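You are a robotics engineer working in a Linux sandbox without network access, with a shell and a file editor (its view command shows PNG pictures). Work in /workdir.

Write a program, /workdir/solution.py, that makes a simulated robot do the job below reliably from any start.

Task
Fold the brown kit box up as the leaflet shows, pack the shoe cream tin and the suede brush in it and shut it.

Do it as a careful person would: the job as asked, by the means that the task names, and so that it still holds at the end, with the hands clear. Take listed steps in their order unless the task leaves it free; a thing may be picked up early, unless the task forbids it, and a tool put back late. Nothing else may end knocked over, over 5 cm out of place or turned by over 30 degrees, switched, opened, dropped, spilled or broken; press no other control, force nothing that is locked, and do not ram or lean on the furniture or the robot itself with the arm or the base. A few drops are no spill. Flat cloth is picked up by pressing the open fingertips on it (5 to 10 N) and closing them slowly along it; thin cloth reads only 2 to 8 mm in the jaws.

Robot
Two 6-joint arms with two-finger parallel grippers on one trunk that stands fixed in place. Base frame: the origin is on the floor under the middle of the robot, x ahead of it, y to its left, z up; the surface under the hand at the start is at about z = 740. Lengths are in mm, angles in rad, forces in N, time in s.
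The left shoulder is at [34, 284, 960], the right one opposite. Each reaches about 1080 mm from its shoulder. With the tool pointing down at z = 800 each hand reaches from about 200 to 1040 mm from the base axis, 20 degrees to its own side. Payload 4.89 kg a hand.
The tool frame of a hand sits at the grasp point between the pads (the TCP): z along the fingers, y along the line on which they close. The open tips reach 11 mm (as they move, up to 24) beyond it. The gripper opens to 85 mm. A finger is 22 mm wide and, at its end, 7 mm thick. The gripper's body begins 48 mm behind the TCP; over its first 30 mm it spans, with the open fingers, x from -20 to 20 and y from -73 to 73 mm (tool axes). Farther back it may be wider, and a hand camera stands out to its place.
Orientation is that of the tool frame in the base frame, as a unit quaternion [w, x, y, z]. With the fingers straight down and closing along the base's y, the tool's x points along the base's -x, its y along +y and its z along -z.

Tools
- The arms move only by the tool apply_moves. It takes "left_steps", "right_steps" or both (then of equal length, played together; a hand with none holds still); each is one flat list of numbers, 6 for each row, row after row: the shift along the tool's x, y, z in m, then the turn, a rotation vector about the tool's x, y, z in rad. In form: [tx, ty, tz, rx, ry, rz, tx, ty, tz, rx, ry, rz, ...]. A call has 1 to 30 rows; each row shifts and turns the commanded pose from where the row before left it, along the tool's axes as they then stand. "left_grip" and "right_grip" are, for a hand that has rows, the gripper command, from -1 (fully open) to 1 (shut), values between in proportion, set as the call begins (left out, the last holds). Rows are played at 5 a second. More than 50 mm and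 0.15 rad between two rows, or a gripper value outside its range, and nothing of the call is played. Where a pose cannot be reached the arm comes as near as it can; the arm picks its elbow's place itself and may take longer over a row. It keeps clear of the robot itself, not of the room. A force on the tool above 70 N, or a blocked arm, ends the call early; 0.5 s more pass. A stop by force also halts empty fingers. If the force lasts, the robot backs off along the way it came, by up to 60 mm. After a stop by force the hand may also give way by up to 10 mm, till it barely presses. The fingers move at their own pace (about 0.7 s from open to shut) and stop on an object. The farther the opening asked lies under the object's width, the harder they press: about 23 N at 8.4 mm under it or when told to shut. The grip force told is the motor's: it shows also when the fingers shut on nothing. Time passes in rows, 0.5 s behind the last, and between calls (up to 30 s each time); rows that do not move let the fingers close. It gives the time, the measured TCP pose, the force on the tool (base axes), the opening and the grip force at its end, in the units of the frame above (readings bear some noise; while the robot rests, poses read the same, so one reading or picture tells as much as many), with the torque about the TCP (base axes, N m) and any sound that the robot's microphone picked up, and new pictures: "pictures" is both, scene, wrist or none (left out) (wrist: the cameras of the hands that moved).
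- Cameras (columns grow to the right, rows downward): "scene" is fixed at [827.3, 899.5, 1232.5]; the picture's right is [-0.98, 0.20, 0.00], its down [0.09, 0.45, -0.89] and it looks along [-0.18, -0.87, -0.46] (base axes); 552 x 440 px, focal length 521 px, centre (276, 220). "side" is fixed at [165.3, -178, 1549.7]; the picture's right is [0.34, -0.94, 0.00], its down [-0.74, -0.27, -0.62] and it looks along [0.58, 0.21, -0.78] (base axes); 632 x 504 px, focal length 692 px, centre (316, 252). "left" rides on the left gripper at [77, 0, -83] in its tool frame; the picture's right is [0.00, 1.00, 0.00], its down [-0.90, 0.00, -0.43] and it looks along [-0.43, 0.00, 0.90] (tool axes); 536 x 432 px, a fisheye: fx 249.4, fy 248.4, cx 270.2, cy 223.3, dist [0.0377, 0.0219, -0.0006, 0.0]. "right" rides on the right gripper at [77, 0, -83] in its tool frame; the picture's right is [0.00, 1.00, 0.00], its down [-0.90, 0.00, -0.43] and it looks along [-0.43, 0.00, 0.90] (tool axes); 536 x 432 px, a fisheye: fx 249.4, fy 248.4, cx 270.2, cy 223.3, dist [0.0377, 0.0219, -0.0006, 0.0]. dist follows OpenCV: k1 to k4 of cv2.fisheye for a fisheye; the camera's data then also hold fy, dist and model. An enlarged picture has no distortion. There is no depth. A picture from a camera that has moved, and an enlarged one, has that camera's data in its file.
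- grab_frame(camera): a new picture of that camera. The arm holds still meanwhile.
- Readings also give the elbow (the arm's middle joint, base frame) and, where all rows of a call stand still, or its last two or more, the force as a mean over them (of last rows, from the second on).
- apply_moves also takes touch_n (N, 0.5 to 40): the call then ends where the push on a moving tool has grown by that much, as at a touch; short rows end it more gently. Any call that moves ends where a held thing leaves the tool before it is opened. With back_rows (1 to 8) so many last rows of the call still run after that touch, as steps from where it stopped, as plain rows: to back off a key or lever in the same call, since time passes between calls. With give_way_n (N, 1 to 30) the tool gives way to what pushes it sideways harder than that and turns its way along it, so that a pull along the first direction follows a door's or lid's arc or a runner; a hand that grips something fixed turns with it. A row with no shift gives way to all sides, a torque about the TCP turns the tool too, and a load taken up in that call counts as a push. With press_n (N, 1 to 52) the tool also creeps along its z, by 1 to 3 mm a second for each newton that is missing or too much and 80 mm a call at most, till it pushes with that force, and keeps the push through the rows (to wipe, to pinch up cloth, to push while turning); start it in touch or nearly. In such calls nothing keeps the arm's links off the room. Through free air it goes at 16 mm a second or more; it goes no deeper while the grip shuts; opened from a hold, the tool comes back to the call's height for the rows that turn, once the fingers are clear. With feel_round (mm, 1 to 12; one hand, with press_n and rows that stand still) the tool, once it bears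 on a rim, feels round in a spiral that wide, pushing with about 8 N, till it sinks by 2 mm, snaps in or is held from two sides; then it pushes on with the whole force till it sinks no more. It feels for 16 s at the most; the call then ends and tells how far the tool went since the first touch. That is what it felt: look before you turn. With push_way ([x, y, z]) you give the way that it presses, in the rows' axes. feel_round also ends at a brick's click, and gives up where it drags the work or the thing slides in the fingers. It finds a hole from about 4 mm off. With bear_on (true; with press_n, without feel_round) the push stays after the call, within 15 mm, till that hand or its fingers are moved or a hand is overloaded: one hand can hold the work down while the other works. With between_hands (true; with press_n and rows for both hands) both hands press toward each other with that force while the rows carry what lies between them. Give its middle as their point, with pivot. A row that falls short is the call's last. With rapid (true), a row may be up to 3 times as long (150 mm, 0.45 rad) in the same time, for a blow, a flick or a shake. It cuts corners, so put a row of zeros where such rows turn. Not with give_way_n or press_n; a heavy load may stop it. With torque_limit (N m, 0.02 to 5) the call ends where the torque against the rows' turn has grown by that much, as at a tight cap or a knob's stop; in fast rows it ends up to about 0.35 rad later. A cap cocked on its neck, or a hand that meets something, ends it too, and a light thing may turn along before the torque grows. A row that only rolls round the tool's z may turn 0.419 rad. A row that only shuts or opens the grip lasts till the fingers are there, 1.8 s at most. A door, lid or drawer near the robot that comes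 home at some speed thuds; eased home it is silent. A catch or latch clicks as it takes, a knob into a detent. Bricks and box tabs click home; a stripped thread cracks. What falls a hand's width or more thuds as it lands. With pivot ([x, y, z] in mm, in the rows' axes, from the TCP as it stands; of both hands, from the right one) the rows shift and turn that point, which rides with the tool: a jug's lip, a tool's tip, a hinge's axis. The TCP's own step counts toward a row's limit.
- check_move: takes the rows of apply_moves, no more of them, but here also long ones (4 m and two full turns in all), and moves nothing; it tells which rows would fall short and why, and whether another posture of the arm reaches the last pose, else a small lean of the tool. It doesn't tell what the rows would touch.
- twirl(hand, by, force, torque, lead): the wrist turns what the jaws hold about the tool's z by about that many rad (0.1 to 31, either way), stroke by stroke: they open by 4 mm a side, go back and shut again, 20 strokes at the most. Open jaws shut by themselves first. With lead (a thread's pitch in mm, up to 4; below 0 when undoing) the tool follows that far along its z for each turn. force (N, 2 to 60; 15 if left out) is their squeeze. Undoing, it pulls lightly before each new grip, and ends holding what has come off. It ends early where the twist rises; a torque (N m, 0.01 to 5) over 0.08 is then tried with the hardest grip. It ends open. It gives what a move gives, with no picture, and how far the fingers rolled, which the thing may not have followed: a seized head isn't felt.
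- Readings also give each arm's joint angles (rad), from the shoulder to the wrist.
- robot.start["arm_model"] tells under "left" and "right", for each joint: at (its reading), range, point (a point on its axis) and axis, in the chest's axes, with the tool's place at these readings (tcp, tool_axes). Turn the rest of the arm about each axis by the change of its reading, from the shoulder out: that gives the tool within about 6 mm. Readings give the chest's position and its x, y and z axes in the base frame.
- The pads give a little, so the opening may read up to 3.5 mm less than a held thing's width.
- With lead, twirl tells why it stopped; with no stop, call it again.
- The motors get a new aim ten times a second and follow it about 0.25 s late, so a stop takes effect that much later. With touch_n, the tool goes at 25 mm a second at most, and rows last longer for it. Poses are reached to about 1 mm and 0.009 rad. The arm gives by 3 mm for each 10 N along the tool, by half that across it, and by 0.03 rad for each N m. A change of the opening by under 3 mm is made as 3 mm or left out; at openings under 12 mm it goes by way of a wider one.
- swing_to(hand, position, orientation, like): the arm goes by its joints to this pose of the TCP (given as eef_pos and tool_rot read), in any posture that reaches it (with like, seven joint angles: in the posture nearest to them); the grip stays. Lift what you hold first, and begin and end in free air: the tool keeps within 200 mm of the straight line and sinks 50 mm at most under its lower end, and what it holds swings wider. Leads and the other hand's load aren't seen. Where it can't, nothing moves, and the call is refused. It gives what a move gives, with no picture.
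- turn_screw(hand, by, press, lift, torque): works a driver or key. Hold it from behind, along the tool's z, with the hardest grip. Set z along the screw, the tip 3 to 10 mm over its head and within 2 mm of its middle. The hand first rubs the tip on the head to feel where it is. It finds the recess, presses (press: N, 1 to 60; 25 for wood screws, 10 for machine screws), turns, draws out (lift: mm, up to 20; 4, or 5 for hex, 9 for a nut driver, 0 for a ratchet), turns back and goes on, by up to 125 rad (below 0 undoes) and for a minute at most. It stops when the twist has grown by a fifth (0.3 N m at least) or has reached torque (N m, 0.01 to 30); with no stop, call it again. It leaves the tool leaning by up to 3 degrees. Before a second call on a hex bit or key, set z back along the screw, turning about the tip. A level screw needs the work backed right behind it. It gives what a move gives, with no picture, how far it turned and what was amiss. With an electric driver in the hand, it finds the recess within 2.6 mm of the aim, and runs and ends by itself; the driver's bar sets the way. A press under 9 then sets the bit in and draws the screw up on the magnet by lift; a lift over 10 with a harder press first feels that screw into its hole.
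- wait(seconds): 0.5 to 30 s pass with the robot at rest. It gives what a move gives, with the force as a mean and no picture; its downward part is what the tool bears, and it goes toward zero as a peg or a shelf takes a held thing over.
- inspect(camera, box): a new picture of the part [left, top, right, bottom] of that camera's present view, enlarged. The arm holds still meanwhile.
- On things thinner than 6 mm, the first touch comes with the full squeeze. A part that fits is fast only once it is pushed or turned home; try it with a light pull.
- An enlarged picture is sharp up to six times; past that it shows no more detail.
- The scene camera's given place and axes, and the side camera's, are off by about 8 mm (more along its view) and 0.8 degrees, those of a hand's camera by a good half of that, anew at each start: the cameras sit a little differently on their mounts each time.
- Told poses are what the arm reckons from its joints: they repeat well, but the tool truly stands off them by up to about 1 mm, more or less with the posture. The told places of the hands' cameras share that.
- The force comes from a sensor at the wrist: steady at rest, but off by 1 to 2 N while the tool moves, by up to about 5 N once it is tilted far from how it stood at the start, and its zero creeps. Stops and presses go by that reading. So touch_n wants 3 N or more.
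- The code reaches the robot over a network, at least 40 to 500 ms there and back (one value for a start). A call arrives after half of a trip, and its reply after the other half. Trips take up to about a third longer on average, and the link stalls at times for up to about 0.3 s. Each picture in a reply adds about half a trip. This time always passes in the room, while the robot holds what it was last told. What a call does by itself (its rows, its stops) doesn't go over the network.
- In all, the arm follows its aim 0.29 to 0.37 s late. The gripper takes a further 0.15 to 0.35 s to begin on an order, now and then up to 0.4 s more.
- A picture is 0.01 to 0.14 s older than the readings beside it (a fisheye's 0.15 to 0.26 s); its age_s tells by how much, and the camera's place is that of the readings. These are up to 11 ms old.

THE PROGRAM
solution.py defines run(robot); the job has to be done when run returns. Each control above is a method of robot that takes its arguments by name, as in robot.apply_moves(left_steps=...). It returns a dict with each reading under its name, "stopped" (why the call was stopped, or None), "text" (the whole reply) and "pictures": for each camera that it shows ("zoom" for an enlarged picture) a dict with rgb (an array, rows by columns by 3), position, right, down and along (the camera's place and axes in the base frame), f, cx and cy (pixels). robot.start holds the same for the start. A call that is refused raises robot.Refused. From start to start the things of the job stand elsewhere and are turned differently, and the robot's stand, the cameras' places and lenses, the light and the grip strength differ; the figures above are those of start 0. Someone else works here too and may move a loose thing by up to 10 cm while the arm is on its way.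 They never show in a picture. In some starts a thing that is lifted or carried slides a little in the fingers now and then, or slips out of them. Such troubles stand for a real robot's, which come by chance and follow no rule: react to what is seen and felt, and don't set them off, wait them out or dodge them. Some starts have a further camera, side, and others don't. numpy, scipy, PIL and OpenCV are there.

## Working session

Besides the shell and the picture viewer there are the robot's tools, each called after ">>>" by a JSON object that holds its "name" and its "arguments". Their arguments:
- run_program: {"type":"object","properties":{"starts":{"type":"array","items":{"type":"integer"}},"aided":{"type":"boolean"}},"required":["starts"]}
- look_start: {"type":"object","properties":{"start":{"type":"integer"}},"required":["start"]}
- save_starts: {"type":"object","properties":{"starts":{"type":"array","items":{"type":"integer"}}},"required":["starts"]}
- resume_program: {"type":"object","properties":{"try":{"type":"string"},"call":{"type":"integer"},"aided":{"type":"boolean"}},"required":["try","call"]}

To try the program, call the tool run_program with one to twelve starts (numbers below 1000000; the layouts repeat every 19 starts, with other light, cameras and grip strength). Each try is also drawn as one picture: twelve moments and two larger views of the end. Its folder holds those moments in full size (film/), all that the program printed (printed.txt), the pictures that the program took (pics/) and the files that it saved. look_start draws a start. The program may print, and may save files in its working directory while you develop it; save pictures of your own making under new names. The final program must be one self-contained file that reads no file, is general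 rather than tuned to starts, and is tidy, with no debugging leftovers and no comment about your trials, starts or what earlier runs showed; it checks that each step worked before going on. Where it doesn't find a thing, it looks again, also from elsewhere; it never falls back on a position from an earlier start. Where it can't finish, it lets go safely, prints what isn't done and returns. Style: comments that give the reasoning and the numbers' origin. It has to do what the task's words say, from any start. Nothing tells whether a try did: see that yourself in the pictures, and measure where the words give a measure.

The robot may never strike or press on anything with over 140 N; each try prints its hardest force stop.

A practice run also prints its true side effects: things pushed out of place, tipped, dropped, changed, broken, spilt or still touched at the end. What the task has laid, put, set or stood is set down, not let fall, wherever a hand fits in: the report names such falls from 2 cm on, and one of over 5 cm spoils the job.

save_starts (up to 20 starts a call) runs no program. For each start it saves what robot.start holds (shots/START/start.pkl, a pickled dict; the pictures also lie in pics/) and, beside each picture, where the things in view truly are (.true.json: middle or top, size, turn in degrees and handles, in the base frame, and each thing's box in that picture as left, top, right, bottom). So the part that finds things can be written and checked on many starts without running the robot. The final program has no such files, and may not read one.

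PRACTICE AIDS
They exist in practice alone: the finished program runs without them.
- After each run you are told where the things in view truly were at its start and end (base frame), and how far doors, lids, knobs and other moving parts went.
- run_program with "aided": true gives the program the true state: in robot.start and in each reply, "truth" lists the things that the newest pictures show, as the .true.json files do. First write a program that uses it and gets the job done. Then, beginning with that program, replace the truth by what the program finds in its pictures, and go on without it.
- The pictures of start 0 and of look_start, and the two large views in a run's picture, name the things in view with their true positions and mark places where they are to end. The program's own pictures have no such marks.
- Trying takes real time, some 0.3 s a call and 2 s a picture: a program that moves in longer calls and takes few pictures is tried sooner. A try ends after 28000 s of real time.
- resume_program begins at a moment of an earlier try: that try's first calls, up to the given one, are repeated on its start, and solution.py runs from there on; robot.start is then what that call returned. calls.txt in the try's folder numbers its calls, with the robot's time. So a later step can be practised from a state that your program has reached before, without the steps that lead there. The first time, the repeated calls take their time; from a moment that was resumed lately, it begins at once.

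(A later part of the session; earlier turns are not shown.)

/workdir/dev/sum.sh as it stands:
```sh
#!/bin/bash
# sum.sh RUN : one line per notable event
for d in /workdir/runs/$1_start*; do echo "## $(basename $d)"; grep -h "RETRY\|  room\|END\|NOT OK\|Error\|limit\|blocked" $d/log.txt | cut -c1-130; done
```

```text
truly, parts that move: brown kit box left back ear turns from 90 (shut) to 0 (open) degrees: 0 at the start, -18.1 to 161.1 on the way, 89.5 at the end; brown kit box left lid wing turns from 90 (shut) to 0 (open) degrees: 0 at the start, 0 to 162.9 on the way, 89.9 at the end; brown kit box right front ear turns from 90 (shut) to 0 (open) degrees: -0 at the start, -12.8 to 160.9 on the way, 89.6 at the end; brown kit box back wall turns from 90 (shut) to 0 (open) degrees: -0 at the start, -0.1 to 90.5 on the way, 87.3 at the end; brown kit box lid turns from 90 (shut) to 0 (open) degrees: 0 at the start, -0.7 to 89.4 on the way, 89.4 at the end; brown kit box left side turns from 90 (shut) to 0 (open) degrees: 0 at the start, 0 to 142.9 on the way, 90.6 at the end; brown kit box right side turns from 90 (shut) to 0 (open) degrees: 0 at the start, 0 to 140.8 on the way, 89.1 at the end; brown kit box lid flap turns from 90 (shut) to 0 (open) degrees: 0 at the start, 0 to 120.9 on the way, 89.5 at the end

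start 26: the program ran to its end; ended at 749 s after 346 calls; force stops 0; side effects: none; picture: runs/051_start26/film.png
truly, at the start (base frame, mm): brown kit box middle [624.0, 24.0, 741.0], turned -58.0 degrees; shoe cream tin middle [435.0, -154.0, 750.0], turned -134.0 degrees; brown kit box inside top [626.0, 25.0, 743.0], turned -58.0 degrees; suede brush middle [486.0, -241.0, 752.0], turned -68.0 degrees; brown kit box left back ear middle [651.0, 184.0, 741.0], turned to 0.0 degrees (shut 90.0, open 0.0); brown kit box left lid wing middle [747.0, 230.0, 741.0], turned to 0.0 degrees (shut 90.0, open 0.0); brown kit box back wall middle [716.0, 80.0, 741.0], turned to -0.0 degrees (shut 90.0, open 0.0); brown kit box lid middle [803.0, 134.0, 741.0], turned to 0.0 degrees (shut 90.0, open 0.0); brown kit box left side middle [560.0, 128.0, 741.0], turned to 0.0 degrees (shut 90.0, open 0.0); brown kit box lid flap middle [886.0, 185.0, 741.0], turned to 0.0 degrees (shut 90.0, open 0.0); brown kit box right front ear middle [597.0, -136.0, 741.0], turned to -0.0 degrees (shut 90.0, open 0.0); brown kit box right lid wing middle [864.0, 40.0, 741.0], turned to 0.0 degrees (shut 90.0, open 0.0); brown kit box right back ear middle [779.0, -24.0, 741.0], turned to 0.0 degrees (shut 90.0, open 0.0); brown kit box left front ear middle [469.0, 71.0, 741.0], turned to -0.0 degrees (shut 90.0, open 0.0); brown kit box right side middle [689.0, -80.0, 741.0], turned to 0.0 degrees (shut 90.0, open 0.0); brown kit box front wall middle [533.0, -32.0, 741.0], turned to -0.0 degrees (shut 90.0, open 0.0)
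truly, at the end (base frame, mm): brown kit box middle [616.0, 26.0, 741.0], turned -59.0 degrees; shoe cream tin middle [597.0, 58.0, 753.0], turned -43.0 degrees; brown kit box inside top [617.0, 26.0, 743.0], turned -59.0 degrees; suede brush middle [638.0, -12.0, 755.0], turned -149.0 degrees; brown kit box wall top middle [549.0, -15.0, 793.0], turned to 89.5 degrees (shut 90.0, open 0.0); brown kit box lid flap middle [556.0, -11.0, 778.0], turned to 89.1 degrees (shut 90.0, open 0.0); brown kit box front wall middle [546.0, -17.0, 767.0], turned to 89.4 degrees (shut 90.0, open 0.0); brown kit box inner wall middle [552.0, -13.0, 767.0], turned to 89.7 degrees (shut 90.0, open 0.0); brown kit box left front ear middle [514.0, 42.0, 767.0], turned to 89.6 degrees (shut 90.0, open 0.0); brown kit box lid middle [622.0, 29.0, 796.0], turned to 90.1 degrees (shut 90.0, open 0.0); brown kit box right front ear middle [584.0, -72.0, 766.0], turned to 89.6 degrees (shut 90.0, open 0.0); brown kit box back wall middle [686.0, 69.0, 767.0], turned to 87.3 degrees (shut 90.0, open 0.0); brown kit box left back ear middle [647.0, 124.0, 767.0], turned to 89.5 degrees (shut 90.0, open 0.0); brown kit box right back ear middle [718.0, 9.0, 766.0], turned to 89.5 degrees (shut 90.0, open 0.0); brown kit box left lid wing middle [571.0, 105.0, 776.0], turned to 91.9 degrees (shut 90.0, open 0.0); brown kit box right lid wing middle [667.0, -51.0, 776.0], turned to 89.4 degrees (shut 90.0, open 0.0)
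truly, parts that move: brown kit box left back ear turns from 90 (shut) to 0 (open) degrees: 0 at the start, -21.3 to 166.1 on the way, 89.5 at the end; brown kit box left lid wing turns from 90 (shut) to 0 (open) degrees: 0 at the start, 0 to 164.9 on the way, 91.9 at the end; brown kit box back wall turns from 90 (shut) to 0 (open) degrees: -0 at the start, -0 to 90.5 on the way, 87.3 at the end; brown kit box lid turns from 90 (shut) to 0 (open) degrees: 0 at the start, -0.8 to 90.1 on the way, 90.1 at the end; brown kit box left side turns from 90 (shut) to 0 (open) degrees: 0 at the start, 0 to 144.1 on the way, 90.9 at the end; brown kit box lid flap turns from 90 (shut) to 0 (open) degrees: 0 at the start, 0 to 122.3 on the way, 89.1 at the end; brown kit box right front ear turns from 90 (shut) to 0 (open) degrees: -0 at the start, -17.8 to 161 on the way, 89.6 at the end; brown kit box right lid wing turns from 90 (shut) to 0 (open) degrees: 0 at the start, 0 to 164.5 on the way, 89.4 at the end

start 27: the program ran to its end; ended at 1163 s after 506 calls; force stops 0; side effects: none; picture: runs/051_start27/film.png
truly, at the start (base frame, mm): brown kit box middle [627.0, -33.0, 741.0], turned -12.0 degrees; shoe cream tin middle [369.0, -175.0, 750.0], turned -132.0 degrees; brown kit box inside top [627.0, -31.0, 743.0], turned -12.0 degrees; suede brush middle [448.0, -224.0, 752.0], turned 68.0 degrees; brown kit box lid middle [668.0, 172.0, 741.0], turned to -0.0 degrees (shut 90.0, open 0.0); brown kit box lid flap middle [688.0, 268.0, 741.0], turned to 0.0 degrees (shut 90.0, open 0.0); brown kit box right lid wing middle [779.0, 153.0, 741.0], turned to 0.0 degrees (shut 90.0, open 0.0); brown kit box left lid wing middle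 [560.0, 198.0, 741.0], turned to 0.0 degrees (shut 90.0, open 0.0); brown kit box back wall middle [648.0, 72.0, 741.0], turned to -0.0 degrees (shut 90.0, open 0.0); brown kit box right back ear middle [768.0, 47.0, 741.0], turned to 0.0 degrees (shut 90.0, open 0.0); brown kit box left back ear middle [528.0, 96.0, 741.0], turned to 0.0 degrees (shut 90.0, open 0.0); brown kit box inner wall middle [594.0, -194.0, 741.0], turned to -0.0 degrees (shut 90.0, open 0.0); brown kit box wall top middle [599.0, -166.0, 741.0], turned to -0.0 degrees (shut 90.0, open 0.0); leaflet middle [806.0, -256.0, 873.0], turned -134.0 degrees; brown kit box front wall middle [605.0, -138.0, 741.0], turned to -0.0 degrees (shut 90.0, open 0.0); brown kit box left front ear middle [486.0, -114.0, 741.0], turned to -0.0 degrees (shut 90.0, open 0.0)
truly, at the end (base frame, mm): brown kit box middle [605.0, 29.0, 741.0], turned -13.0 degrees; shoe cream tin middle [369.0, -175.0, 750.0], turned -132.0 degrees; brown kit box inside top [606.0, 31.0, 743.0], turned -13.0 degrees; suede brush middle [448.0, -224.0, 752.0], turned 68.0 degrees; brown kit box left side middle [512.0, 51.0, 767.0], turned to 91.0 degrees (shut 90.0, open 0.0); brown kit box left back ear middle [557.0, 120.0, 766.0], turned to 92.1 degrees (shut 90.0, open 0.0); brown kit box left front ear middle [522.0, -32.0, 766.0], turned to 89.6 degrees (shut 90.0, open 0.0); brown kit box wall top middle [587.0, -47.0, 793.0], turned to 90.3 degrees (shut 90.0, open 0.0); brown kit box inner wall middle [588.0, -44.0, 767.0], turned to 88.9 degrees (shut 90.0, open 0.0); brown kit box front wall middle [587.0, -51.0, 767.0], turned to 89.4 degrees (shut 90.0, open 0.0); brown kit box back wall middle [630.0, 133.0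, 742.0], turned to 0.1 degrees (shut 90.0, open 0.0); brown kit box right front ear middle [653.0, -63.0, 767.0], turned to 89.6 degrees (shut 90.0, open 0.0); brown kit box right back ear middle [690.0, 91.0, 767.0], turned to 87.2 degrees (shut 90.0, open 0.0); brown kit box right side middle [700.0, 7.0, 767.0], turned to 89.3 degrees (shut 90.0, open 0.0); brown kit box left lid wing middle [545.0, 261.0, 742.0], turned to 0.9 degrees (shut 90.0, open 0.0); brown kit box lid middle [653.0, 233.0, 742.0], turned to -0.1 degrees (shut 90.0, open 0.0)
truly, parts that move: brown kit box lid turns from 90 (shut) to 0 (open) degrees: -0 at the start, -0.3 to -0 on the way, -0.1 at the end; brown kit box lid flap turns from 90 (shut) to 0 (open) degrees: 0 at the start, 0 to 0 on the way, 0 at the end; brown kit box right lid wing turns from 90 (shut) to 0 (open) degrees: 0 at the start, 0 to 0 on the way, 0 at the end; brown kit box left lid wing turns from 90 (shut) to 0 (open) degrees: 0 at the start, 0 to 1.4 on the way, 0.9 at the end; brown kit box back wall turns from 90 (shut) to 0 (open) degrees: -0 at the start, -0 to 0.6 on the way, 0.1 at the end; brown kit box right back ear turns from 90 (shut) to 0 (open) degrees: 0 at the start, -18.1 to 160.1 on the way, 87.2 at the end; brown kit box left back ear turns from 90 (shut) to 0 (open) degrees: 0 at the start, -26.5 to 172 on the way, 92.1 at the end; brown kit box inner wall turns from 90 (shut) to 0 (open) degrees: -0 at the start, -0 to 109.4 on the way, 88.9 at the end
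not ok 7 front wall rolled over

start 28: the program ran to its end; ended at 823 s after 352 calls; force stops 0; side effects: none; picture: runs/051_start28/film.png
truly, at the start (base frame, mm): brown kit box middle [656.0, 168.0, 741.0], turned -47.0 degrees; shoe cream tin middle [341.0, -22.0, 750.0], turned -121.0 degrees; brown kit box inside top [657.0, 169.0, 743.0], turned -47.0 degrees; suede brush middle [538.0, -175.0, 752.0], turned -1.0 degrees; brown kit box left side middle [572.0, 257.0, 741.0], turned to 0.0 degrees (shut 90.0, open 0.0); brown kit box left front ear middle [494.0, 184.0, 741.0], turned to -0.0 degrees (shut 90.0, open 0.0); brown kit box front wall middle [577.0, 95.0, 741.0], turned to -0.0 degrees (shut 90.0, open 0.0); brown kit box left back ear middle [650.0, 330.0, 741.0], turned to 0.0 degrees (shut 90.0, open 0.0); brown kit box right front ear middle [661.0, 6.0, 741.0], turned to -0.0 degrees (shut 90.0, open 0.0); brown kit box wall top middle [556.0, 75.0, 741.0], turned to -0.0 degrees (shut 90.0, open 0.0); leaflet middle [868.0, -74.0, 873.0], turned -142.0 degrees; brown kit box inner wall middle [536.0, 56.0, 741.0], turned to -0.0 degrees (shut 90.0, open 0.0); brown kit box back wall middle [734.0, 242.0, 741.0], turned to -0.0 degrees (shut 90.0, open 0.0); brown kit box right side middle [739.0, 79.0, 741.0], turned to 0.0 degrees (shut 90.0, open 0.0); brown kit box left lid wing middle [735.0, 395.0, 741.0], turned to 0.0 degrees (shut 90.0, open 0.0); brown kit box lid middle [809.0, 311.0, 741.0], turned to 0.0 degrees (shut 90.0, open 0.0)
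truly, at the end (base frame, mm): brown kit box middle [548.0, 60.0, 741.0], turned -46.0 degrees; shoe cream tin middle [521.0, 85.0, 753.0], turned -18.0 degrees; brown kit box inside top [549.0, 61.0, 743.0], turned -46.0 degrees; suede brush middle [579.0, 25.0, 755.0], turned -136.0 degrees; brown kit box wall top middle [491.0, 5.0, 793.0], turned to 89.8 degrees (shut 90.0, open 0.0); brown kit box lid flap middle [497.0, 11.0, 780.0], turned to 89.6 degrees (shut 90.0, open 0.0); brown kit box front wall middle [489.0, 3.0, 767.0], turned to 89.4 degrees (shut 90.0, open 0.0); brown kit box inner wall middle [494.0, 8.0, 767.0], turned to 89.4 degrees (shut 90.0, open 0.0); brown kit box lid middle [553.0, 65.0, 797.0], turned to 89.4 degrees (shut 90.0, open 0.0); brown kit box right front ear middle [538.0, -43.0, 767.0], turned to 89.6 degrees (shut 90.0, open 0.0); brown kit box left front ear middle [445.0, 54.0, 767.0], turned to 89.6 degrees (shut 90.0, open 0.0); brown kit box back wall middle [608.0, 117.0, 767.0], turned to 87.3 degrees (shut 90.0, open 0.0); brown kit box right back ear middle [652.0, 64.0, 767.0], turned to 89.4 degrees (shut 90.0, open 0.0); brown kit box left back ear middle [558.0, 163.0, 767.0], turned to 89.5 degrees (shut 90.0, open 0.0); brown kit box right lid wing middle [613.0, -5.0, 778.0], turned to 91.1 degrees (shut 90.0, open 0.0); brown kit box left lid wing middle [487.0, 128.0, 778.0], turned to 92.0 degrees (shut 90.0, open 0.0)
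truly, parts that move: brown kit box left side turns from 90 (shut) to 0 (open) degrees: 0 at the start, 0 to 145.3 on the way, 90.7 at the end; brown kit box left front ear turns from 90 (shut) to 0 (open) degrees: -0 at the start, -24.6 to 163.2 on the way, 89.6 at the end; brown kit box front wall turns from 90 (shut) to 0 (open) degrees: -0 at the start, -0 to 91.3 on the way, 89.4 at the end; brown kit box left back ear turns from 90 (shut) to 0 (open) degrees: 0 at the start, -24.6 to 163 on the way, 89.5 at the end; brown kit box right front ear turns from 90 (shut) to 0 (open) degrees: -0 at the start, -13.5 to 163.8 on the way, 89.6 at the end; brown kit box wall top turns from 90 (shut) to 0 (open) degrees: -0 at the start, -0 to 98.7 on the way, 89.8 at the end; brown kit box inner wall turns from 90 (shut) to 0 (open) degrees: -0 at the start, -0 to 109.1 on the way, 89.4 at the end; brown kit box back wall turns from 90 (shut) to 0 (open) degrees: -0 at the start, -0 to 90.5 on the way, 87.3 at the end

start 30: the program ran to its end; ended at 755 s after 365 calls; force stops 0; side effects: none; picture: runs/051_start30/film.png
truly, at the start (base frame, mm): brown kit box middle [626.0, 165.0, 741.0], turned -75.0 degrees; shoe cream tin middle [402.0, 22.0, 750.0], turned -144.0 degrees; brown kit box inside top [627.0, 165.0, 743.0], turned -75.0 degrees; suede brush middle [507.0, -76.0, 752.0], turned -6.0 degrees; brown kit box left front ear middle [490.0, 254.0, 741.0], turned to -0.0 degrees (shut 90.0, open 0.0); brown kit box right front ear middle [554.0, 19.0, 741.0], turned to -0.0 degrees (shut 90.0, open 0.0); brown kit box left side middle [593.0, 283.0, 741.0], turned to 0.0 degrees (shut 90.0, open 0.0); brown kit box front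 wall middle [522.0, 137.0, 741.0], turned to -0.0 degrees (shut 90.0, open 0.0); brown kit box wall top middle [494.0, 129.0, 741.0], turned to -0.0 degrees (shut 90.0, open 0.0); brown kit box inner wall middle [467.0, 122.0, 741.0], turned to -0.0 degrees (shut 90.0, open 0.0); brown kit box right side middle [658.0, 47.0, 741.0], turned to 0.0 degrees (shut 90.0, open 0.0); brown kit box left back ear middle [697.0, 311.0, 741.0], turned to 0.0 degrees (shut 90.0, open 0.0); leaflet middle [862.0, -92.0, 873.0], turned -148.0 degrees; brown kit box back wall middle [729.0, 193.0, 741.0], turned to -0.0 degrees (shut 90.0, open 0.0); brown kit box right back ear middle [761.0, 75.0, 741.0], turned to 0.0 degrees (shut 90.0, open 0.0); brown kit box left lid wing middle [801.0, 329.0, 741.0], turned to 0.0 degrees (shut 90.0, open 0.0)
truly, at the end (base frame, mm): brown kit box middle [508.0, 138.0, 741.0], turned -74.0 degrees; shoe cream tin middle [500.0, 175.0, 753.0], turned -68.0 degrees; brown kit box inside top [510.0, 138.0, 743.0], turned -74.0 degrees; suede brush middle [521.0, 96.0, 755.0], turned 16.0 degrees; brown kit box wall top middle [433.0, 117.0, 793.0], turned to 90.2 degrees (shut 90.0, open 0.0); brown kit box lid flap middle [441.0, 119.0, 779.0], turned to 89.3 degrees (shut 90.0, open 0.0); brown kit box front wall middle [430.0, 116.0, 767.0], turned to 89.4 degrees (shut 90.0, open 0.0); brown kit box inner wall middle [436.0, 118.0, 767.0], turned to 89.0 degrees (shut 90.0, open 0.0); brown kit box left front ear middle [415.0, 181.0, 766.0], turned to 89.6 degrees (shut 90.0, open 0.0); brown kit box right front ear middle [451.0, 52.0, 767.0], turned to 89.6 degrees (shut 90.0, open 0.0); brown kit box lid middle [516.0, 140.0,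 796.0], turned to 89.8 degrees (shut 90.0, open 0.0); brown kit box back wall middle [588.0, 160.0, 767.0], turned to 87.3 degrees (shut 90.0, open 0.0); brown kit box left back ear middle [566.0, 224.0, 766.0], turned to 89.5 degrees (shut 90.0, open 0.0); brown kit box right back ear middle [602.0, 94.0, 767.0], turned to 89.5 degrees (shut 90.0, open 0.0); brown kit box left lid wing middle [487.0, 227.0, 777.0], turned to 89.9 degrees (shut 90.0, open 0.0); brown kit box right lid wing middle [536.0, 50.0, 777.0], turned to 90.1 degrees (shut 90.0, open 0.0)
truly, parts that move: brown kit box left front ear turns from 90 (shut) to 0 (open) degrees: -0 at the start, -20.2 to 163.6 on the way, 89.6 at the end; brown kit box right front ear turns from 90 (shut) to 0 (open) degrees: -0 at the start, -21.4 to 165.4 on the way, 89.6 at the end; brown kit box left side turns from 90 (shut) to 0 (open) degrees: 0 at the start, 0 to 143.7 on the way, 91.1 at the end; brown kit box front wall turns from 90 (shut) to 0 (open) degrees: -0 at the start, -0 to 91.3 on the way, 89.4 at the end; brown kit box wall top turns from 90 (shut) to 0 (open) degrees: -0 at the start, -0 to 98 on the way, 90.2 at the end; brown kit box inner wall turns from 90 (shut) to 0 (open) degrees: -0 at the start, -0 to 110 on the way, 89 at the end; brown kit box right side turns from 90 (shut) to 0 (open) degrees: 0 at the start, 0 to 144.1 on the way, 90.8 at the end; brown kit box left back ear turns from 90 (shut) to 0 (open) degrees: 0 at the start, -20.2 to 161.1 on the way, 89.5 at the end

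start 37: the program ran to its end; ended at 841 s after 397 calls; force stops 0; side effects: none; picture: runs/051_start37/film.png
truly, at the start (base frame, mm): brown kit box middle [480.0, 155.0, 741.0], turned 31.0 degrees; shoe cream tin middle [479.0, -120.0, 750.0], turned -63.0 degrees; brown kit box inside top [479.0, 157.0, 743.0], turned 31.0 degrees; suede brush middle [623.0, -130.0, 752.0], turned -62.0 degrees; brown kit box right back ear middle [530.0, 310.0, 741.0], turned to 0.0 degrees (shut 90.0, open 0.0); brown kit box right side middle [585.0, 218.0, 741.0], turned to 0.0 degrees (shut 90.0, open 0.0); leaflet middle [819.0, 258.0, 873.0], turned -93.0 degrees; brown kit box back wall middle [425.0, 247.0, 741.0], turned to -0.0 degrees (shut 90.0, open 0.0); brown kit box right lid wing middle [467.0, 395.0, 741.0], turned to 0.0 degrees (shut 90.0, open 0.0); brown kit box right front ear middle [640.0, 126.0, 741.0], turned to -0.0 degrees (shut 90.0, open 0.0); brown kit box lid middle [372.0, 335.0, 741.0], turned to -0.0 degrees (shut 90.0, open 0.0); brown kit box front wall middle [535.0, 63.0, 741.0], turned to -0.0 degrees (shut 90.0, open 0.0); brown kit box wall top middle [550.0, 38.0, 741.0], turned to -0.0 degrees (shut 90.0, open 0.0); brown kit box inner wall middle [564.0, 14.0, 741.0], turned to -0.0 degrees (shut 90.0, open 0.0); brown kit box left back ear middle [320.0, 184.0, 741.0], turned to 0.0 degrees (shut 90.0, open 0.0); brown kit box left side middle [375.0, 93.0, 741.0], turned to 0.0 degrees (shut 90.0, open 0.0)
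truly, at the end (base frame, mm): brown kit box middle [555.0, 157.0, 741.0], turned 31.0 degrees; shoe cream tin middle [520.0, 135.0, 753.0], turned 171.0 degrees; brown kit box inside top [554.0, 158.0, 743.0], turned 31.0 degrees; suede brush middle [595.0, 179.0, 755.0], turned -59.0 degrees; brown kit box wall top middle [596.0, 90.0, 792.0], turned to 90.6 degrees (shut 90.0, open 0.0); brown kit box lid flap middle [591.0, 97.0, 776.0], turned to 88.5 degrees (shut 90.0, open 0.0); brown kit box front wall middle [597.0, 87.0, 767.0], turned to 89.4 degrees (shut 90.0, open 0.0); brown kit box inner wall middle [594.0, 93.0, 767.0], turned to 88.6 degrees (shut 90.0, open 0.0); brown kit box left front ear middle [539.0, 55.0, 767.0], turned to 89.6 degrees (shut 90.0, open 0.0); brown kit box right front ear middle [653.0, 125.0, 767.0], turned to 89.6 degrees (shut 90.0, open 0.0); brown kit box lid middle [551.0, 163.0, 795.0], turned to 90.8 degrees (shut 90.0, open 0.0); brown kit box back wall middle [512.0, 228.0, 767.0], turned to 87.4 degrees (shut 90.0, open 0.0); brown kit box right back ear middle [573.0, 259.0, 767.0], turned to 89.4 degrees (shut 90.0, open 0.0); brown kit box left back ear middle [456.0, 189.0, 766.0], turned to 89.5 degrees (shut 90.0, open 0.0); brown kit box left lid wing middle [475.0, 112.0, 775.0], turned to 91.2 degrees (shut 90.0, open 0.0); brown kit box right lid wing middle [632.0, 208.0, 775.0], turned to 90.5 degrees (shut 90.0, open 0.0)
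truly, parts that move: brown kit box right back ear turns from 90 (shut) to 0 (open) degrees: 0 at the start, -16.1 to 159.5 on the way, 89.4 at the end; brown kit box right side turns from 90 (shut) to 0 (open) degrees: 0 at the start, 0 to 142.1 on the way, 89.2 at the end; brown kit box back wall turns from 90 (shut) to 0 (open) degrees: -0 at the start, -0.1 to 90.5 on the way, 87.4 at the end; brown kit box right lid wing turns from 90 (shut) to 0 (open) degrees: 0 at the start, 0 to 166.7 on the way, 90.5 at the end; brown kit box right front ear turns from 90 (shut) to 0 (open) degrees: -0 at the start, -16.1 to 162.8 on the way, 89.6 at the end; brown kit box lid turns from 90 (shut) to 0 (open) degrees: -0 at the start, -0.7 to 90.8 on the way, 90.8 at the end; brown kit box front wall turns from 90 (shut) to 0 (open) degrees: -0 at the start, -0 to 91.3 on the way, 89.4 at the end; brown kit box wall top turns from 90 (shut) to 0 (open) degrees: -0 at the start, -0 to 98.3 on the way, 90.6 at the end

start 29: the program ran to its end; ended at 961 s after 395 calls; force stops 0; side effects: none; picture: runs/051_start29/film.png
truly, at the start (base frame, mm): brown kit box middle [652.0, 113.0, 741.0], turned -13.0 degrees; shoe cream tin middle [443.0, -56.0, 750.0], turned -157.0 degrees; brown kit box inside top [653.0, 115.0, 743.0], turned -13.0 degrees; suede brush middle [498.0, -171.0, 752.0], turned 35.0 degrees; brown kit box lid middle [700.0, 317.0, 741.0], turned to -0.0 degrees (shut 90.0, open 0.0); brown kit box back wall middle [677.0, 218.0, 741.0], turned to -0.0 degrees (shut 90.0, open 0.0); brown kit box left lid wing middle [592.0, 346.0, 741.0], turned to 0.0 degrees (shut 90.0, open 0.0); brown kit box lid flap middle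 [722.0, 412.0, 741.0], turned to 0.0 degrees (shut 90.0, open 0.0); brown kit box right lid wing middle [810.0, 294.0, 741.0], turned to 0.0 degrees (shut 90.0, open 0.0); brown kit box left back ear middle [558.0, 245.0, 741.0], turned to 0.0 degrees (shut 90.0, open 0.0); brown kit box right back ear middle [795.0, 189.0, 741.0], turned to 0.0 degrees (shut 90.0, open 0.0); brown kit box left side middle [533.0, 141.0, 741.0], turned to 0.0 degrees (shut 90.0, open 0.0); brown kit box right side middle [771.0, 85.0, 741.0], turned to 0.0 degrees (shut 90.0, open 0.0); brown kit box inner wall middle [614.0, -47.0, 741.0], turned to -0.0 degrees (shut 90.0, open 0.0); brown kit box front wall middle [628.0, 9.0, 741.0], turned to -0.0 degrees (shut 90.0, open 0.0); brown kit box left front ear middle [509.0, 37.0, 741.0], turned to -0.0 degrees (shut 90.0, open 0.0)
truly, at the end (base frame, mm): brown kit box middle [640.0, 108.0, 741.0], turned -14.0 degrees; shoe cream tin middle [603.0, 118.0, 753.0], turned -23.0 degrees; brown kit box inside top [641.0, 110.0, 743.0], turned -14.0 degrees; suede brush middle [684.0, 97.0, 755.0], turned -104.0 degrees; brown kit box wall top middle [621.0, 32.0, 793.0], turned to 90.4 degrees (shut 90.0, open 0.0); brown kit box lid flap middle [623.0, 41.0, 779.0], turned to 89.3 degrees (shut 90.0, open 0.0); brown kit box front wall middle [620.0, 29.0, 767.0], turned to 89.4 degrees (shut 90.0, open 0.0); brown kit box inner wall middle [622.0, 36.0, 767.0], turned to 88.8 degrees (shut 90.0, open 0.0); brown kit box lid middle [642.0, 116.0, 796.0], turned to 89.7 degrees (shut 90.0, open 0.0); brown kit box left front ear middle [556.0, 49.0, 767.0], turned to 89.6 degrees (shut 90.0, open 0.0); brown kit box right front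 ear middle [686.0, 16.0, 767.0], turned to 89.6 degrees (shut 90.0, open 0.0); brown kit box back wall middle [661.0, 189.0, 767.0], turned to 87.3 degrees (shut 90.0, open 0.0); brown kit box right back ear middle [726.0, 168.0, 767.0], turned to 89.4 degrees (shut 90.0, open 0.0); brown kit box left back ear middle [594.0, 201.0, 767.0], turned to 89.5 degrees (shut 90.0, open 0.0); brown kit box left lid wing middle [552.0, 134.0, 777.0], turned to 89.4 degrees (shut 90.0, open 0.0); brown kit box right lid wing middle [730.0, 89.0, 777.0], turned to 91.1 degrees (shut 90.0, open 0.0)
truly, parts that move: brown kit box lid turns from 90 (shut) to 0 (open) degrees: -0 at the start, -0.5 to 89.7 on the way, 89.7 at the end; brown kit box back wall turns from 90 (shut) to 0 (open) degrees: -0 at the start, -0 to 90.5 on the way, 87.3 at the end; brown kit box left lid wing turns from 90 (shut) to 0 (open) degrees: 0 at the start, 0 to 162.9 on the way, 89.4 at the end; brown kit box lid flap turns from 90 (shut) to 0 (open) degrees: 0 at the start, 0 to 123.6 on the way, 89.3 at the end; brown kit box right lid wing turns from 90 (shut) to 0 (open) degrees: 0 at the start, 0 to 166.1 on the way, 91.1 at the end; brown kit box left back ear turns from 90 (shut) to 0 (open) degrees: 0 at the start, -17.6 to 163.5 on the way, 89.5 at the end; brown kit box right back ear turns from 90 (shut) to 0 (open) degrees: 0 at the start, -14.7 to 159.9 on the way, 89.4 at the end; brown kit box left side turns from 90 (shut) to 0 (open) degrees: 0 at the start, 0 to 142.7 on the way, 90.9 at the end

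start 36: the program ran to its end; ended at 769 s after 347 calls; force stops 0; side effects: none; picture: runs/051_start36/film.png
truly, at the start (base frame, mm): brown kit box middle [608.0, 62.0, 741.0], turned -40.0 degrees; shoe cream tin middle [356.0, -87.0, 750.0], turned -150.0 degrees; brown kit box inside top [609.0, 63.0, 743.0], turned -40.0 degrees; suede brush middle [445.0, -137.0, 752.0], turned 124.0 degrees; brown kit box left back ear middle [583.0, 222.0, 741.0], turned to 0.0 degrees (shut 90.0, open 0.0); brown kit box left side middle [514.0, 141.0, 741.0], turned to 0.0 degrees (shut 90.0, open 0.0); brown kit box left lid wing middle [659.0, 297.0, 741.0], turned to 0.0 degrees (shut 90.0, open 0.0); brown kit box left front ear middle [445.0, 58.0, 741.0], turned to -0.0 degrees (shut 90.0, open 0.0); brown kit box back wall middle [677.0, 144.0, 741.0], turned to -0.0 degrees (shut 90.0, open 0.0); leaflet middle [822.0, -153.0, 873.0], turned -126.0 degrees; brown kit box lid middle [742.0, 222.0, 741.0], turned to 0.0 degrees (shut 90.0, open 0.0); brown kit box right front ear middle [632.0, -99.0, 741.0], turned to -0.0 degrees (shut 90.0, open 0.0); brown kit box front wall middle [539.0, -20.0, 741.0], turned to -0.0 degrees (shut 90.0, open 0.0); brown kit box inner wall middle [502.0, -64.0, 741.0], turned to -0.0 degrees (shut 90.0, open 0.0); brown kit box wall top middle [520.0, -42.0, 741.0], turned to -0.0 degrees (shut 90.0, open 0.0); brown kit box lid flap middle [805.0, 297.0, 741.0], turned to 0.0 degrees (shut 90.0, open 0.0)
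truly, at the end (base frame, mm): brown kit box middle [598.0, 59.0, 741.0], turned -40.0 degrees; shoe cream tin middle [570.0, 85.0, 753.0], turned -40.0 degrees; brown kit box inside top [599.0, 60.0, 743.0], turned -40.0 degrees; suede brush middle [630.0, 28.0, 755.0], turned 50.0 degrees; brown kit box wall top middle [547.0, -1.0, 792.0], turned to 91.5 degrees (shut 90.0, open 0.0); brown kit box lid flap middle [553.0, 5.0, 773.0], turned to 87.6 degrees (shut 90.0, open 0.0); brown kit box front wall middle [545.0, -3.0, 767.0], turned to 89.4 degrees (shut 90.0, open 0.0); brown kit box inner wall middle [550.0, 2.0, 767.0], turned to 87.7 degrees (shut 90.0, open 0.0); brown kit box left front ear middle [497.0, 42.0, 767.0], turned to 89.6 degrees (shut 90.0, open 0.0); brown kit box right front ear middle [599.0, -44.0, 767.0], turned to 89.6 degrees (shut 90.0, open 0.0); brown kit box lid middle [603.0, 64.0, 793.0], turned to 92.1 degrees (shut 90.0, open 0.0); brown kit box back wall middle [652.0, 122.0, 767.0], turned to 87.5 degrees (shut 90.0, open 0.0); brown kit box left back ear middle [597.0, 163.0, 767.0], turned to 89.5 degrees (shut 90.0, open 0.0); brown kit box right back ear middle [701.0, 75.0, 767.0], turned to 89.4 degrees (shut 90.0, open 0.0); brown kit box left lid wing middle [531.0, 121.0, 773.0], turned to 91.2 degrees (shut 90.0, open 0.0); brown kit box right lid wing middle [670.0, 3.0, 773.0], turned to 92.0 degrees (shut 90.0, open 0.0)
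truly, parts that move: brown kit box left back ear turns from 90 (shut) to 0 (open) degrees: 0 at the start, -22.8 to 163.9 on the way, 89.5 at the end; brown kit box left side turns from 90 (shut) to 0 (open) degrees: 0 at the start, 0 to 144.6 on the way, 90.9 at the end; brown kit box left lid wing turns from 90 (shut) to 0 (open) degrees: 0 at the start, 0 to 163.4 on the way, 91.2 at the end; brown kit box left front ear turns from 90 (shut) to 0 (open) degrees: -0 at the start, -22.8 to 166.7 on the way, 89.6 at the end; brown kit box back wall turns from 90 (shut) to 0 (open) degrees: -0 at the start, -0 to 90.5 on the way, 87.5 at the end; brown kit box lid turns from 90 (shut) to 0 (open) degrees: 0 at the start, -0.6 to 92.1 on the way, 92.1 at the end; brown kit box right front ear turns from 90 (shut) to 0 (open) degrees: -0 at the start, -19.8 to 167.2 on the way, 89.6 at the end; brown kit box front wall turns from 90 (shut) to 0 (open) degrees: -0 at the start, -0 to 91.3 on the way, 89.4 at the end
```

```bash
cd /workdir; dev/sum.sh 051 | grep -v END; awk '/== 7 /,0' runs/051_start27/log.txt | cut -c1-140 | grep -v "look 0" | awk '/RETRY/{c++} c<1' | tail -24
```

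```text
## 051_start21
## 051_start24
  room -30.64 11.9
## 051_start25
 RETRY front wall rolled over: not yet
  room 2.79 11.9
## 051_start26
## 051_start27
  room 9.49 22
 RETRY front wall rolled over: not yet
 RETRY front wall rolled over: not yet
 RETRY front wall rolled over: not yet
 RETRY front wall rolled over: not yet
 RETRY front wall rolled over: not yet
NOT OK front wall rolled over
## 051_start28
  room -26.72 11.9
## 051_start29
 RETRY suede brush packed: the suede brush is not in the jaws
 RETRY suede brush packed: the suede brush is not in the jaws
## 051_start30
  room -9.55 11.9
## 051_start36
## 051_start37
  room -70.03 11.89
 RETRY shoe cream tin packed: the shoe cream tin is not in the jaws
  room 5.54 22
 [204] front:354 R(29.9,-105.4,17.7) F(-1.8,12.7,-1.3) w12 IW=97 WT=83 d(0.6,-23.2,-8.1)
 [205] front:354 R(28.8,-112.0,17.2) F(-20.8,48.4,15.7) w14  d(2.1,-28.5,-9.9)
 [206] front:354 R(28.4,-113.6,17.2) F(-22.2,49.2,14.4) w14  d(2.3,-30.0,-10.4)
 [207] front:354 R(27.5,-116.1,17.2) F(-22.5,50.3,8.9) w14  d(2.5,-32.3,-11.0)
 [208] front:354 R(26.8,-118.4,17.3) F(-25.3,51.9,2.9) w14  d(2.5,-34.3,-11.6)
 [209] front:354 R(26.1,-120.7,17.1) F(-27.9,53.5,2.7) w15  d(2.6,-36.0,-12.2)
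 [210] reach:348 R(35.9,-116.9,9.2) F(1.2,1.7,0.3) w28  d(-3.8,-24.2,-10.5)
 [211] front:354 R(32.3,-116.9,9.6) F(-7.9,27.6,0.2) w14  d(-4.2,-29.2,-12.7)
 [212] front:354 R(31.8,-118.7,9.8) F(-11.0,30.7,-0.4) w14  d(-3.9,-30.7,-13.1)
 [213] front:354 R(31.1,-120.4,9.8) F(-12.0,33.5,-0.3) w14  d(-3.7,-32.2,-13.4)
 [214] front:354 R(30.7,-121.8,9.9) F(-14.3,35.7,0.3) w15  d(-3.6,-33.3,-13.8)
 [215] front:354 R(30.5,-123.5,9.7) F(-16.5,37.7,0.8) w15  d(-3.5,-34.8,-14.4)
 [216] front:354 R(29.7,-125.3,9.6) F(-17.2,40.9,1.7) w15  d(-3.3,-36.4,-14.6)
 [217] front:359 R(34.9,-126.0,12.5) F(-2.9,10.0,-1.2) w25  d(-4.0,-31.4,-13.8)
 [218] front:359 R(36.5,-128.9,68.4) F(0.1,-0.6,-0.5) w24  d(-5.5,-29.2,-13.8)
 [219] front:360 R(36.6,-126.9,63.9) F(0.2,-0.3,-0.4)   d(-5.2,-26.4,-12.6)
 [220] front:362 R(34.7,-124.0,54.3) F(0.8,-0.4,2.1)   d(-5.4,-24.8,-12.3)
 [221] front:362 R(34.7,-123.5,52.9) F(-3.3,-1.8,10.3)   d(-5.4,-24.3,-12.0)
 [222] front:362 R(34.8,-123.2,49.8) F(-2.9,-2.1,13.9)   d(-4.8,-23.2,-11.4)
 [223] front:362 R(34.9,-123.1,49.7) F(-3.7,-0.6,19.5)   d(-4.9,-22.8,-11.4)
 [224] front:362 R(35.1,-122.8,49.6) F(-4.6,-1.2,26.3)  FW=90 d(-4.8,-22.7,-11.0)
 [225] front:364 R(35.1,-123.8,74.0) F(0.2,0.4,0.1)   d(-4.8,-22.5,-11.0)
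 [226] front:365 L(-97.5,14.5,4.0) F(1.6,-5.1,18.7) w32  d(1.1,-7.0,-2.2)
 [230] LOOK b (0.7,-4.4,-2.0) d(0.4,-2.1,-0.0) FW=89/90 IW=90/97
```

```bash
cd /workdir; for r in 27 25; do echo "#$r"; awk '/== 7 /,0' runs/051_start$r/log.txt | awk '/RETRY/{c++} c<1' | grep "reach\|front:35[0-9]\|front:36\|heard\|front:34[4-9]" | cut -c1-100 | sed 's/front://' | head -17; done; for d in runs/05[01]_start*; do echo -n "$(basename $d | sed 's/start//'): "; awk '/== 7 /,/RETRY|== 8/' $d/log.txt | grep "front:35[3-5]\|front:34[0-9]" | grep -o " w[0-9]* " | tr -d '\n' | sed 's/w50//g;s/  */ /g' | cut -c1-40; done
```

```text
#27
 [182] 344 R(12.1,-48.4,58.1) F(0.3,-4.7,10.1)  LFE=109 RFE=101 RS=85 WT=63 d(1.7,-0.2,0.6)
 [183] 344 R(11.2,-46.6,53.8) F(-0.1,1.0,5.4) w51 IW=23 LFE=93 RFE=99 WT=68 d(1.7,-0.2,0.6)
 [184] 345 R(36.3,-64.7,51.8) F(-1.0,0.5,2.2) w50 FW=78 IW=20 RFE=95 RS=89 WT=84 d(1.7,-0.2,0.
 [185] reach:348 R(36.1,-66.2,44.3) F(-3.1,-5.3,13.2) w52 FW=91 LFE=100 RFE=100 RS=90 d(1.7,-0.2,0.6
 [186] reach:348 R(36.3,-67.2,45.6) F(-4.6,-17.5,25.7) w47 IW=22 d(1.5,-0.0,0.8)
 [187] reach:348 R(36.7,-70.1,43.3) F(-8.2,-22.2,38.0) w47 IW=32 d(1.5,0.2,0.8)
 [188] reach:348 R(39.0,-74.4,29.2) F(1.8,-24.6,22.2) w48 IW=60 LFE=92 RFE=92 WT=97 d(1.0,5.2,2.5)
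 [189] reach:348 R(39.1,-72.5,19.3) F(3.1,-17.2,20.2) w55  d(1.5,5.3,2.7)
 [190] 354 R(39.0,-73.8,19.1) F(4.0,5.3,16.7) w55  d(1.5,4.1,2.2)
 [191] 354 R(38.1,-76.1,19.4) F(1.7,7.4,11.5) w55 IW=61 RFE=90 d(1.5,2.8,1.7)
 [192] 354 R(37.7,-79.5,19.9) F(2.2,6.4,7.5) w54 FW=89 IW=66 LFE=90 WT=94 d(1.2,1.7,1.3)
 [193] 354 R(36.8,-81.5,20.3) F(0.0,7.8,6.1) w54 IW=69 WT=92 d(1.5,0.2,0.8)
 [194] 354 R(36.0,-84.4,21.1) F(-2.2,7.2,5.8) w51 IW=81 WT=84 d(1.3,-1.0,0.3)
 [195] 354 R(35.8,-88.9,22.8) F(-1.3,2.6,5.9) w42 IW=109 RS=88 WT=71 d(1.0,-1.9,0.1)
  ![196]  heard: click, click
 [196] reach:348 R(36.2,-89.5,20.1) F(-3.6,11.5,19.5) w44 IW=99 WT=82 d(1.2,-2.1,-0.0)
 [197] 354 R(35.2,-94.6,20.0) F(-5.3,23.3,16.0) w44  d(2.0,-6.2,-1.5)
#25
 [165] 344 R(9.5,-46.6,54.8) F(0.4,-0.0,-0.6)   d(-0.2,1.0,0.4)
 [166] 344 R(9.5,-47.4,51.2) F(0.1,0.3,-0.4) w50  d(-0.2,1.0,0.4)
 [167] 345 R(35.3,-64.1,51.9) F(-0.5,0.2,-0.7) w50  d(-0.2,1.0,0.4)
 [168] reach:348 R(34.5,-64.2,39.9) F(-0.1,0.4,-0.4) w50  d(-0.2,1.0,0.4)
 [169] reach:348 R(34.6,-61.9,35.3) F(-0.5,-0.0,-0.4) w44  d(-0.4,0.8,0.3)
 [170] reach:348 R(35.2,-64.2,28.0) F(0.1,0.3,-0.3) w38  d(-0.4,0.8,0.3)
 [171] reach:348 R(34.9,-67.3,20.7) F(-0.4,0.4,0.0) w31  d(-0.4,0.8,0.3)
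 [172] reach:348 R(35.4,-69.3,10.7) F(-0.1,0.3,-0.3) w29  d(-0.4,0.8,0.3)
 [173] 354 R(34.6,-77.2,11.6) F(-0.9,1.2,0.8) w3 RFE=90 d(-0.4,0.8,0.3)
 [174] 359 R(34.5,-76.4,14.9) F(-0.1,-0.1,-0.7) w24 RFE=86 RS=76 d(-0.3,0.7,0.2)
 [175] 359 R(34.9,-77.1,71.6) F(0.3,0.3,-0.6) w24  d(-0.3,0.7,0.2)
 [176] 360 R(35.2,-74.4,65.8) F(0.4,0.4,-0.5)   d(-0.3,0.7,0.2)
 [177] 362 R(34.8,-75.5,53.7) F(0.1,-0.1,-0.2)   d(-0.3,0.7,0.2)
 [178] 362 R(34.9,-75.0,48.8) F(-0.3,-0.2,0.2)   d(-0.3,0.7,0.2)
 [179] 362 R(35.5,-75.3,43.8) F(-0.4,0.3,0.2)   d(-0.3,0.7,0.2)
 [180] 362 R(35.1,-75.6,41.1) F(-0.6,-0.1,0.0)  RFE=84 d(-0.3,0.7,0.2)
 [181] 362 R(35.2,-75.1,37.8) F(-0.3,-0.2,0.0)   d(-0.3,0.7,0.2)
050_0:  w20 w16 w10 w24 w24 
050_1:  w14 w9 w24 w24 
050_10:  w9 w24 w24 
050_12:  w9 w24 w24 
050_13:  w20 w16 w10 w24 w24 
050_14:  w9 w24 w24 
050_15:  w9 w24 w24 
050_16:  w9 w24 w24 
050_17:  w9 w24 w24 
050_18: 050_3:  w17 w10 w24 w24 
050_4:  w20 w13 w10 w24 w24 
051_21:  w9 
051_24:  w9 
051_25:  w3 
051_26:  w9 
051_27:  w51 w55 w55 w54 w54 w51 w42 w44 w44 w45
051_28:  w10 
051_29:  w9 
051_30:  w9 
051_36:  w9 
051_37:  w9 
```

```bash
cd /workdir; for r in 27 25 26; do echo "#$r"; awk '/== 7 /,0' runs/051_start$r/log.txt | awk '/reach/{c++} c<1' | grep "plan\|pry:26[0-9]\|pry:25[5-9]\|front:34[0-3]\|LOOK" | cut -c1-110 | sed 's/front://;s/pry://' | if [ $r = 26 ]; then tail -14; else cat; fi; done
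```

```text
#27
 plan front wall 22 [('r', ''), ('l', 14)]
 [154] LOOK b (-0.2,0.0,-0.1) d(0.5,-2.5,0.1) 
 [160] LOOK b (-0.7,0.4,-0.0) d(0.1,-2.9,-0.0) 
 [161] 257 R(-17.6,-206.6,6.0) F(-0.3,-0.1,0.3)   d(0.1,-2.9,-0.0)
 [162] 258 R(-17.2,-206.9,2.1) F(-0.2,-0.3,0.3)   d(0.1,-2.9,-0.0)
 [163] 262 R(-15.0,-201.4,1.8) F(1.3,-6.1,1.3)   d(0.1,-2.9,-0.0)
 [164] 266 R(-14.9,-201.2,1.9) F(1.6,-8.9,1.5)   d(0.1,-2.7,-0.0)
 [165] 266 R(-14.3,-200.4,2.1) F(0.9,-11.5,2.2)   d(0.2,-2.1,0.1)
 [166] 268 R(-14.5,-190.4,40.5) F(2.9,-9.8,2.0)  FW=8 IW=13 WT=14 d(0.4,-1.9,0.3)
 [167] 269 R(-15.6,-206.4,11.9) F(0.1,-0.1,0.0)  FW=1 IW=1 WT=1 d(0.3,-1.5,0.2)
 [168] 262 R(-14.8,-200.0,2.1) F(-0.5,-4.4,0.2)   d(0.6,-1.4,0.3)
 [169] 266 R(-14.7,-199.9,1.9) F(0.6,-6.4,1.3)   d(0.7,-1.2,0.3)
 [170] 266 R(-14.6,-199.7,2.1) F(1.7,-8.8,-0.2)   d(0.7,-1.2,0.3)
 [171] 268 R(-15.2,-149.5,89.0) F(0.9,-2.5,0.7)  FW=48 IW=10 WT=11 d(0.7,-1.0,0.2)
 [172] 269 R(-15.6,-206.8,30.5) F(0.1,0.2,-0.2)  FW=21 IW=1 WT=1 d(0.7,-1.0,0.2)
 [173] 341 R(10.8,-206.5,22.4) F(-0.3,0.0,0.0)   d(0.8,-0.9,0.1)
 [174] 342 R(10.8,-107.6,75.6) F(0.1,-1.4,0.7)  FW=77 IW=5 WT=6 d(1.0,-0.9,0.2)
 [175] 343 R(10.6,-94.1,75.5) F(1.0,-2.1,0.7)  FW=88 d(1.0,-0.9,0.2)
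 [176] 343 R(10.5,-89.1,75.1) F(-0.3,-4.8,2.1)  FW=91 d(1.0,-0.9,0.2)
 [177] 343 R(10.7,-84.6,74.3) F(-1.6,-7.4,4.7)  IW=9 LFE=113 RFE=96 WT=14 d(1.2,-0.9,0.2)
 [178] 343 R(10.9,-79.3,71.7) F(-2.2,-6.2,6.5)  WT=29 d(1.3,-0.7,0.4)
 [179] 343 R(10.9,-74.9,67.7) F(-1.1,-3.6,7.3)  RFE=98 WT=45 d(1.4,-0.4,0.4)
 [180] 343 R(10.8,-72.0,63.3) F(-2.2,-4.9,10.8)  IW=15 LFE=117 RS=82 WT=55 d(1.4,-0.2,0.5)
 [181] 343 R(11.1,-70.8,59.8) F(-4.1,-5.7,15.1)  IW=27 LFE=113 WT=58 d(1.4,-0.2,0.5)
#25
 plan front wall 19 [('r', ''), ('l', 2)]
 [137] LOOK b (-0.3,0.3,-0.0) d(-0.0,-0.1,-0.2) 
 [143] LOOK b (0.0,0.8,0.3) d(0.4,-0.6,-0.1) 
 [144] 257 R(-15.7,-206.7,6.7) F(0.1,0.0,0.3)   d(0.4,-0.6,-0.1)
 [145] 258 R(-16.1,-206.6,-2.0) F(-0.2,0.3,-0.3)   d(0.4,-0.6,-0.1)
 [146] 262 R(-16.0,-199.3,-2.0) F(0.0,-2.6,1.4)   d(0.4,-0.6,-0.1)
 [147] 266 R(-15.8,-199.1,-2.0) F(0.6,-9.2,1.7)   d(0.3,-0.2,0.1)
 [148] 266 R(-15.8,-199.0,-2.2) F(0.7,-9.4,1.2)   d(0.3,-0.2,0.1)
 [149] 266 R(-15.7,-198.6,-2.1) F(2.2,-11.6,2.0)   d(-0.0,0.4,0.1)
 [150] 268 R(-15.4,-188.2,36.0) F(2.2,-11.4,2.7)  FW=8 IW=13 WT=14 d(-0.1,1.3,0.2)
 [151] 269 R(-16.0,-204.3,12.2) F(-0.0,0.3,-0.3)  FW=0 IW=1 WT=1 d(-0.1,1.3,0.2)
 [152] 262 R(-16.2,-197.7,-1.8) F(0.6,-3.1,-0.2)   d(-0.1,1.3,0.2)
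 [153] 266 R(-16.1,-197.5,-2.0) F(0.7,-8.7,0.9)   d(-0.1,1.3,0.2)
 [154] 268 R(-16.2,-148.5,85.5) F(0.2,-2.7,0.2)  FW=47 IW=10 LFE=88 WT=11 d(0.1,1.4,0.3)
 [155] 269 R(-16.4,-204.7,31.0) F(0.1,-0.1,-0.3)  FW=18 IW=1 LFE=86 WT=1 d(0.1,1.4,0.3)
 [156] 341 R(9.9,-206.4,23.1) F(-0.2,0.2,-0.5)   d(0.1,1.4,0.3)
 [157] 342 R(10.2,-107.5,75.8) F(0.1,0.0,-0.4)  IW=-2 WT=4 d(0.1,1.4,0.3)
 [158] 343 R(10.0,-94.0,76.0) F(0.1,0.1,-0.6)   d(0.1,1.4,0.3)
 [159] 343 R(9.9,-87.9,75.1) F(0.0,0.0,-0.7)   d(0.1,1.4,0.3)
 [160] 343 R(10.2,-82.6,73.0) F(-0.0,-0.4,-0.5)   d(-0.1,1.3,0.2)
 [161] 343 R(9.4,-77.6,69.8) F(-0.1,-0.2,-0.5)   d(-0.1,1.3,0.2)
 [162] 343 R(9.6,-73.7,65.3) F(0.0,0.0,-0.3)   d(-0.1,1.3,0.2)
 [163] 343 R(9.5,-71.0,60.0) F(-0.3,-0.2,-0.6)   d(-0.2,1.0,0.4)
 [164] 343 R(10.1,-69.9,54.0) F(-0.2,0.0,-0.8)   d(-0.2,1.0,0.4)
#26
 [149] 269 R(-16.0,-204.2,11.6) F(-0.3,0.3,-0.7)  FW=1 IW=1 WT=2 d(0.9,1.1,0.3)
 [150] 262 R(-16.3,-198.0,-0.8) F(0.1,-3.1,0.1)   d(0.9,1.1,0.3)
 [151] 266 R(-16.4,-197.9,-0.7) F(0.6,-9.1,1.6)   d(0.7,1.2,0.4)
 [152] 268 R(-16.6,-148.0,85.7) F(-0.4,-1.8,-1.6)  FW=48 IW=8 WT=11 d(0.6,1.7,0.4)
 [153] 269 R(-16.3,-204.4,30.5) F(-0.3,0.4,-0.7)  FW=19 IW=1 WT=2 d(0.8,1.9,0.5)
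 [154] 341 R(9.2,-205.4,23.1) F(-0.6,0.3,-0.7)   d(0.6,1.7,0.4)
 [155] 342 R(9.1,-107.2,75.8) F(0.6,-1.8,-0.1)  FW=75 IW=6 WT=8 d(1.0,1.8,0.6)
 [156] 343 R(9.1,-93.4,75.7) F(-1.0,-2.3,-0.6)  FW=85 RFE=88 d(1.0,1.8,0.6)
 [157] 343 R(9.3,-87.5,75.7) F(0.3,-1.7,0.6)  FW=90 RFE=90 d(1.0,1.8,0.6)
 [158] 343 R(9.1,-82.8,74.3) F(-0.4,-4.6,4.6)  IW=8 LFE=99 RFE=92 WT=13 d(1.0,1.8,0.6)
 [159] 343 R(9.3,-78.1,71.9) F(-0.4,-5.2,7.5)  IW=11 LFE=108 RFE=94 WT=22 d(1.0,1.8,0.6)
 [160] 343 R(9.1,-73.3,68.5) F(0.7,-2.7,7.8)  RFE=97 WT=37 d(1.0,1.8,0.6)
 [161] 343 R(9.2,-70.4,64.6) F(0.1,-2.4,12.5)  IW=18 LFE=110 WT=43 d(1.0,1.8,0.6)
 [162] 343 R(9.2,-68.1,58.0) F(0.3,1.5,8.5)  LFE=90 RS=84 WT=64 d(1.0,1.8,0.6)
```

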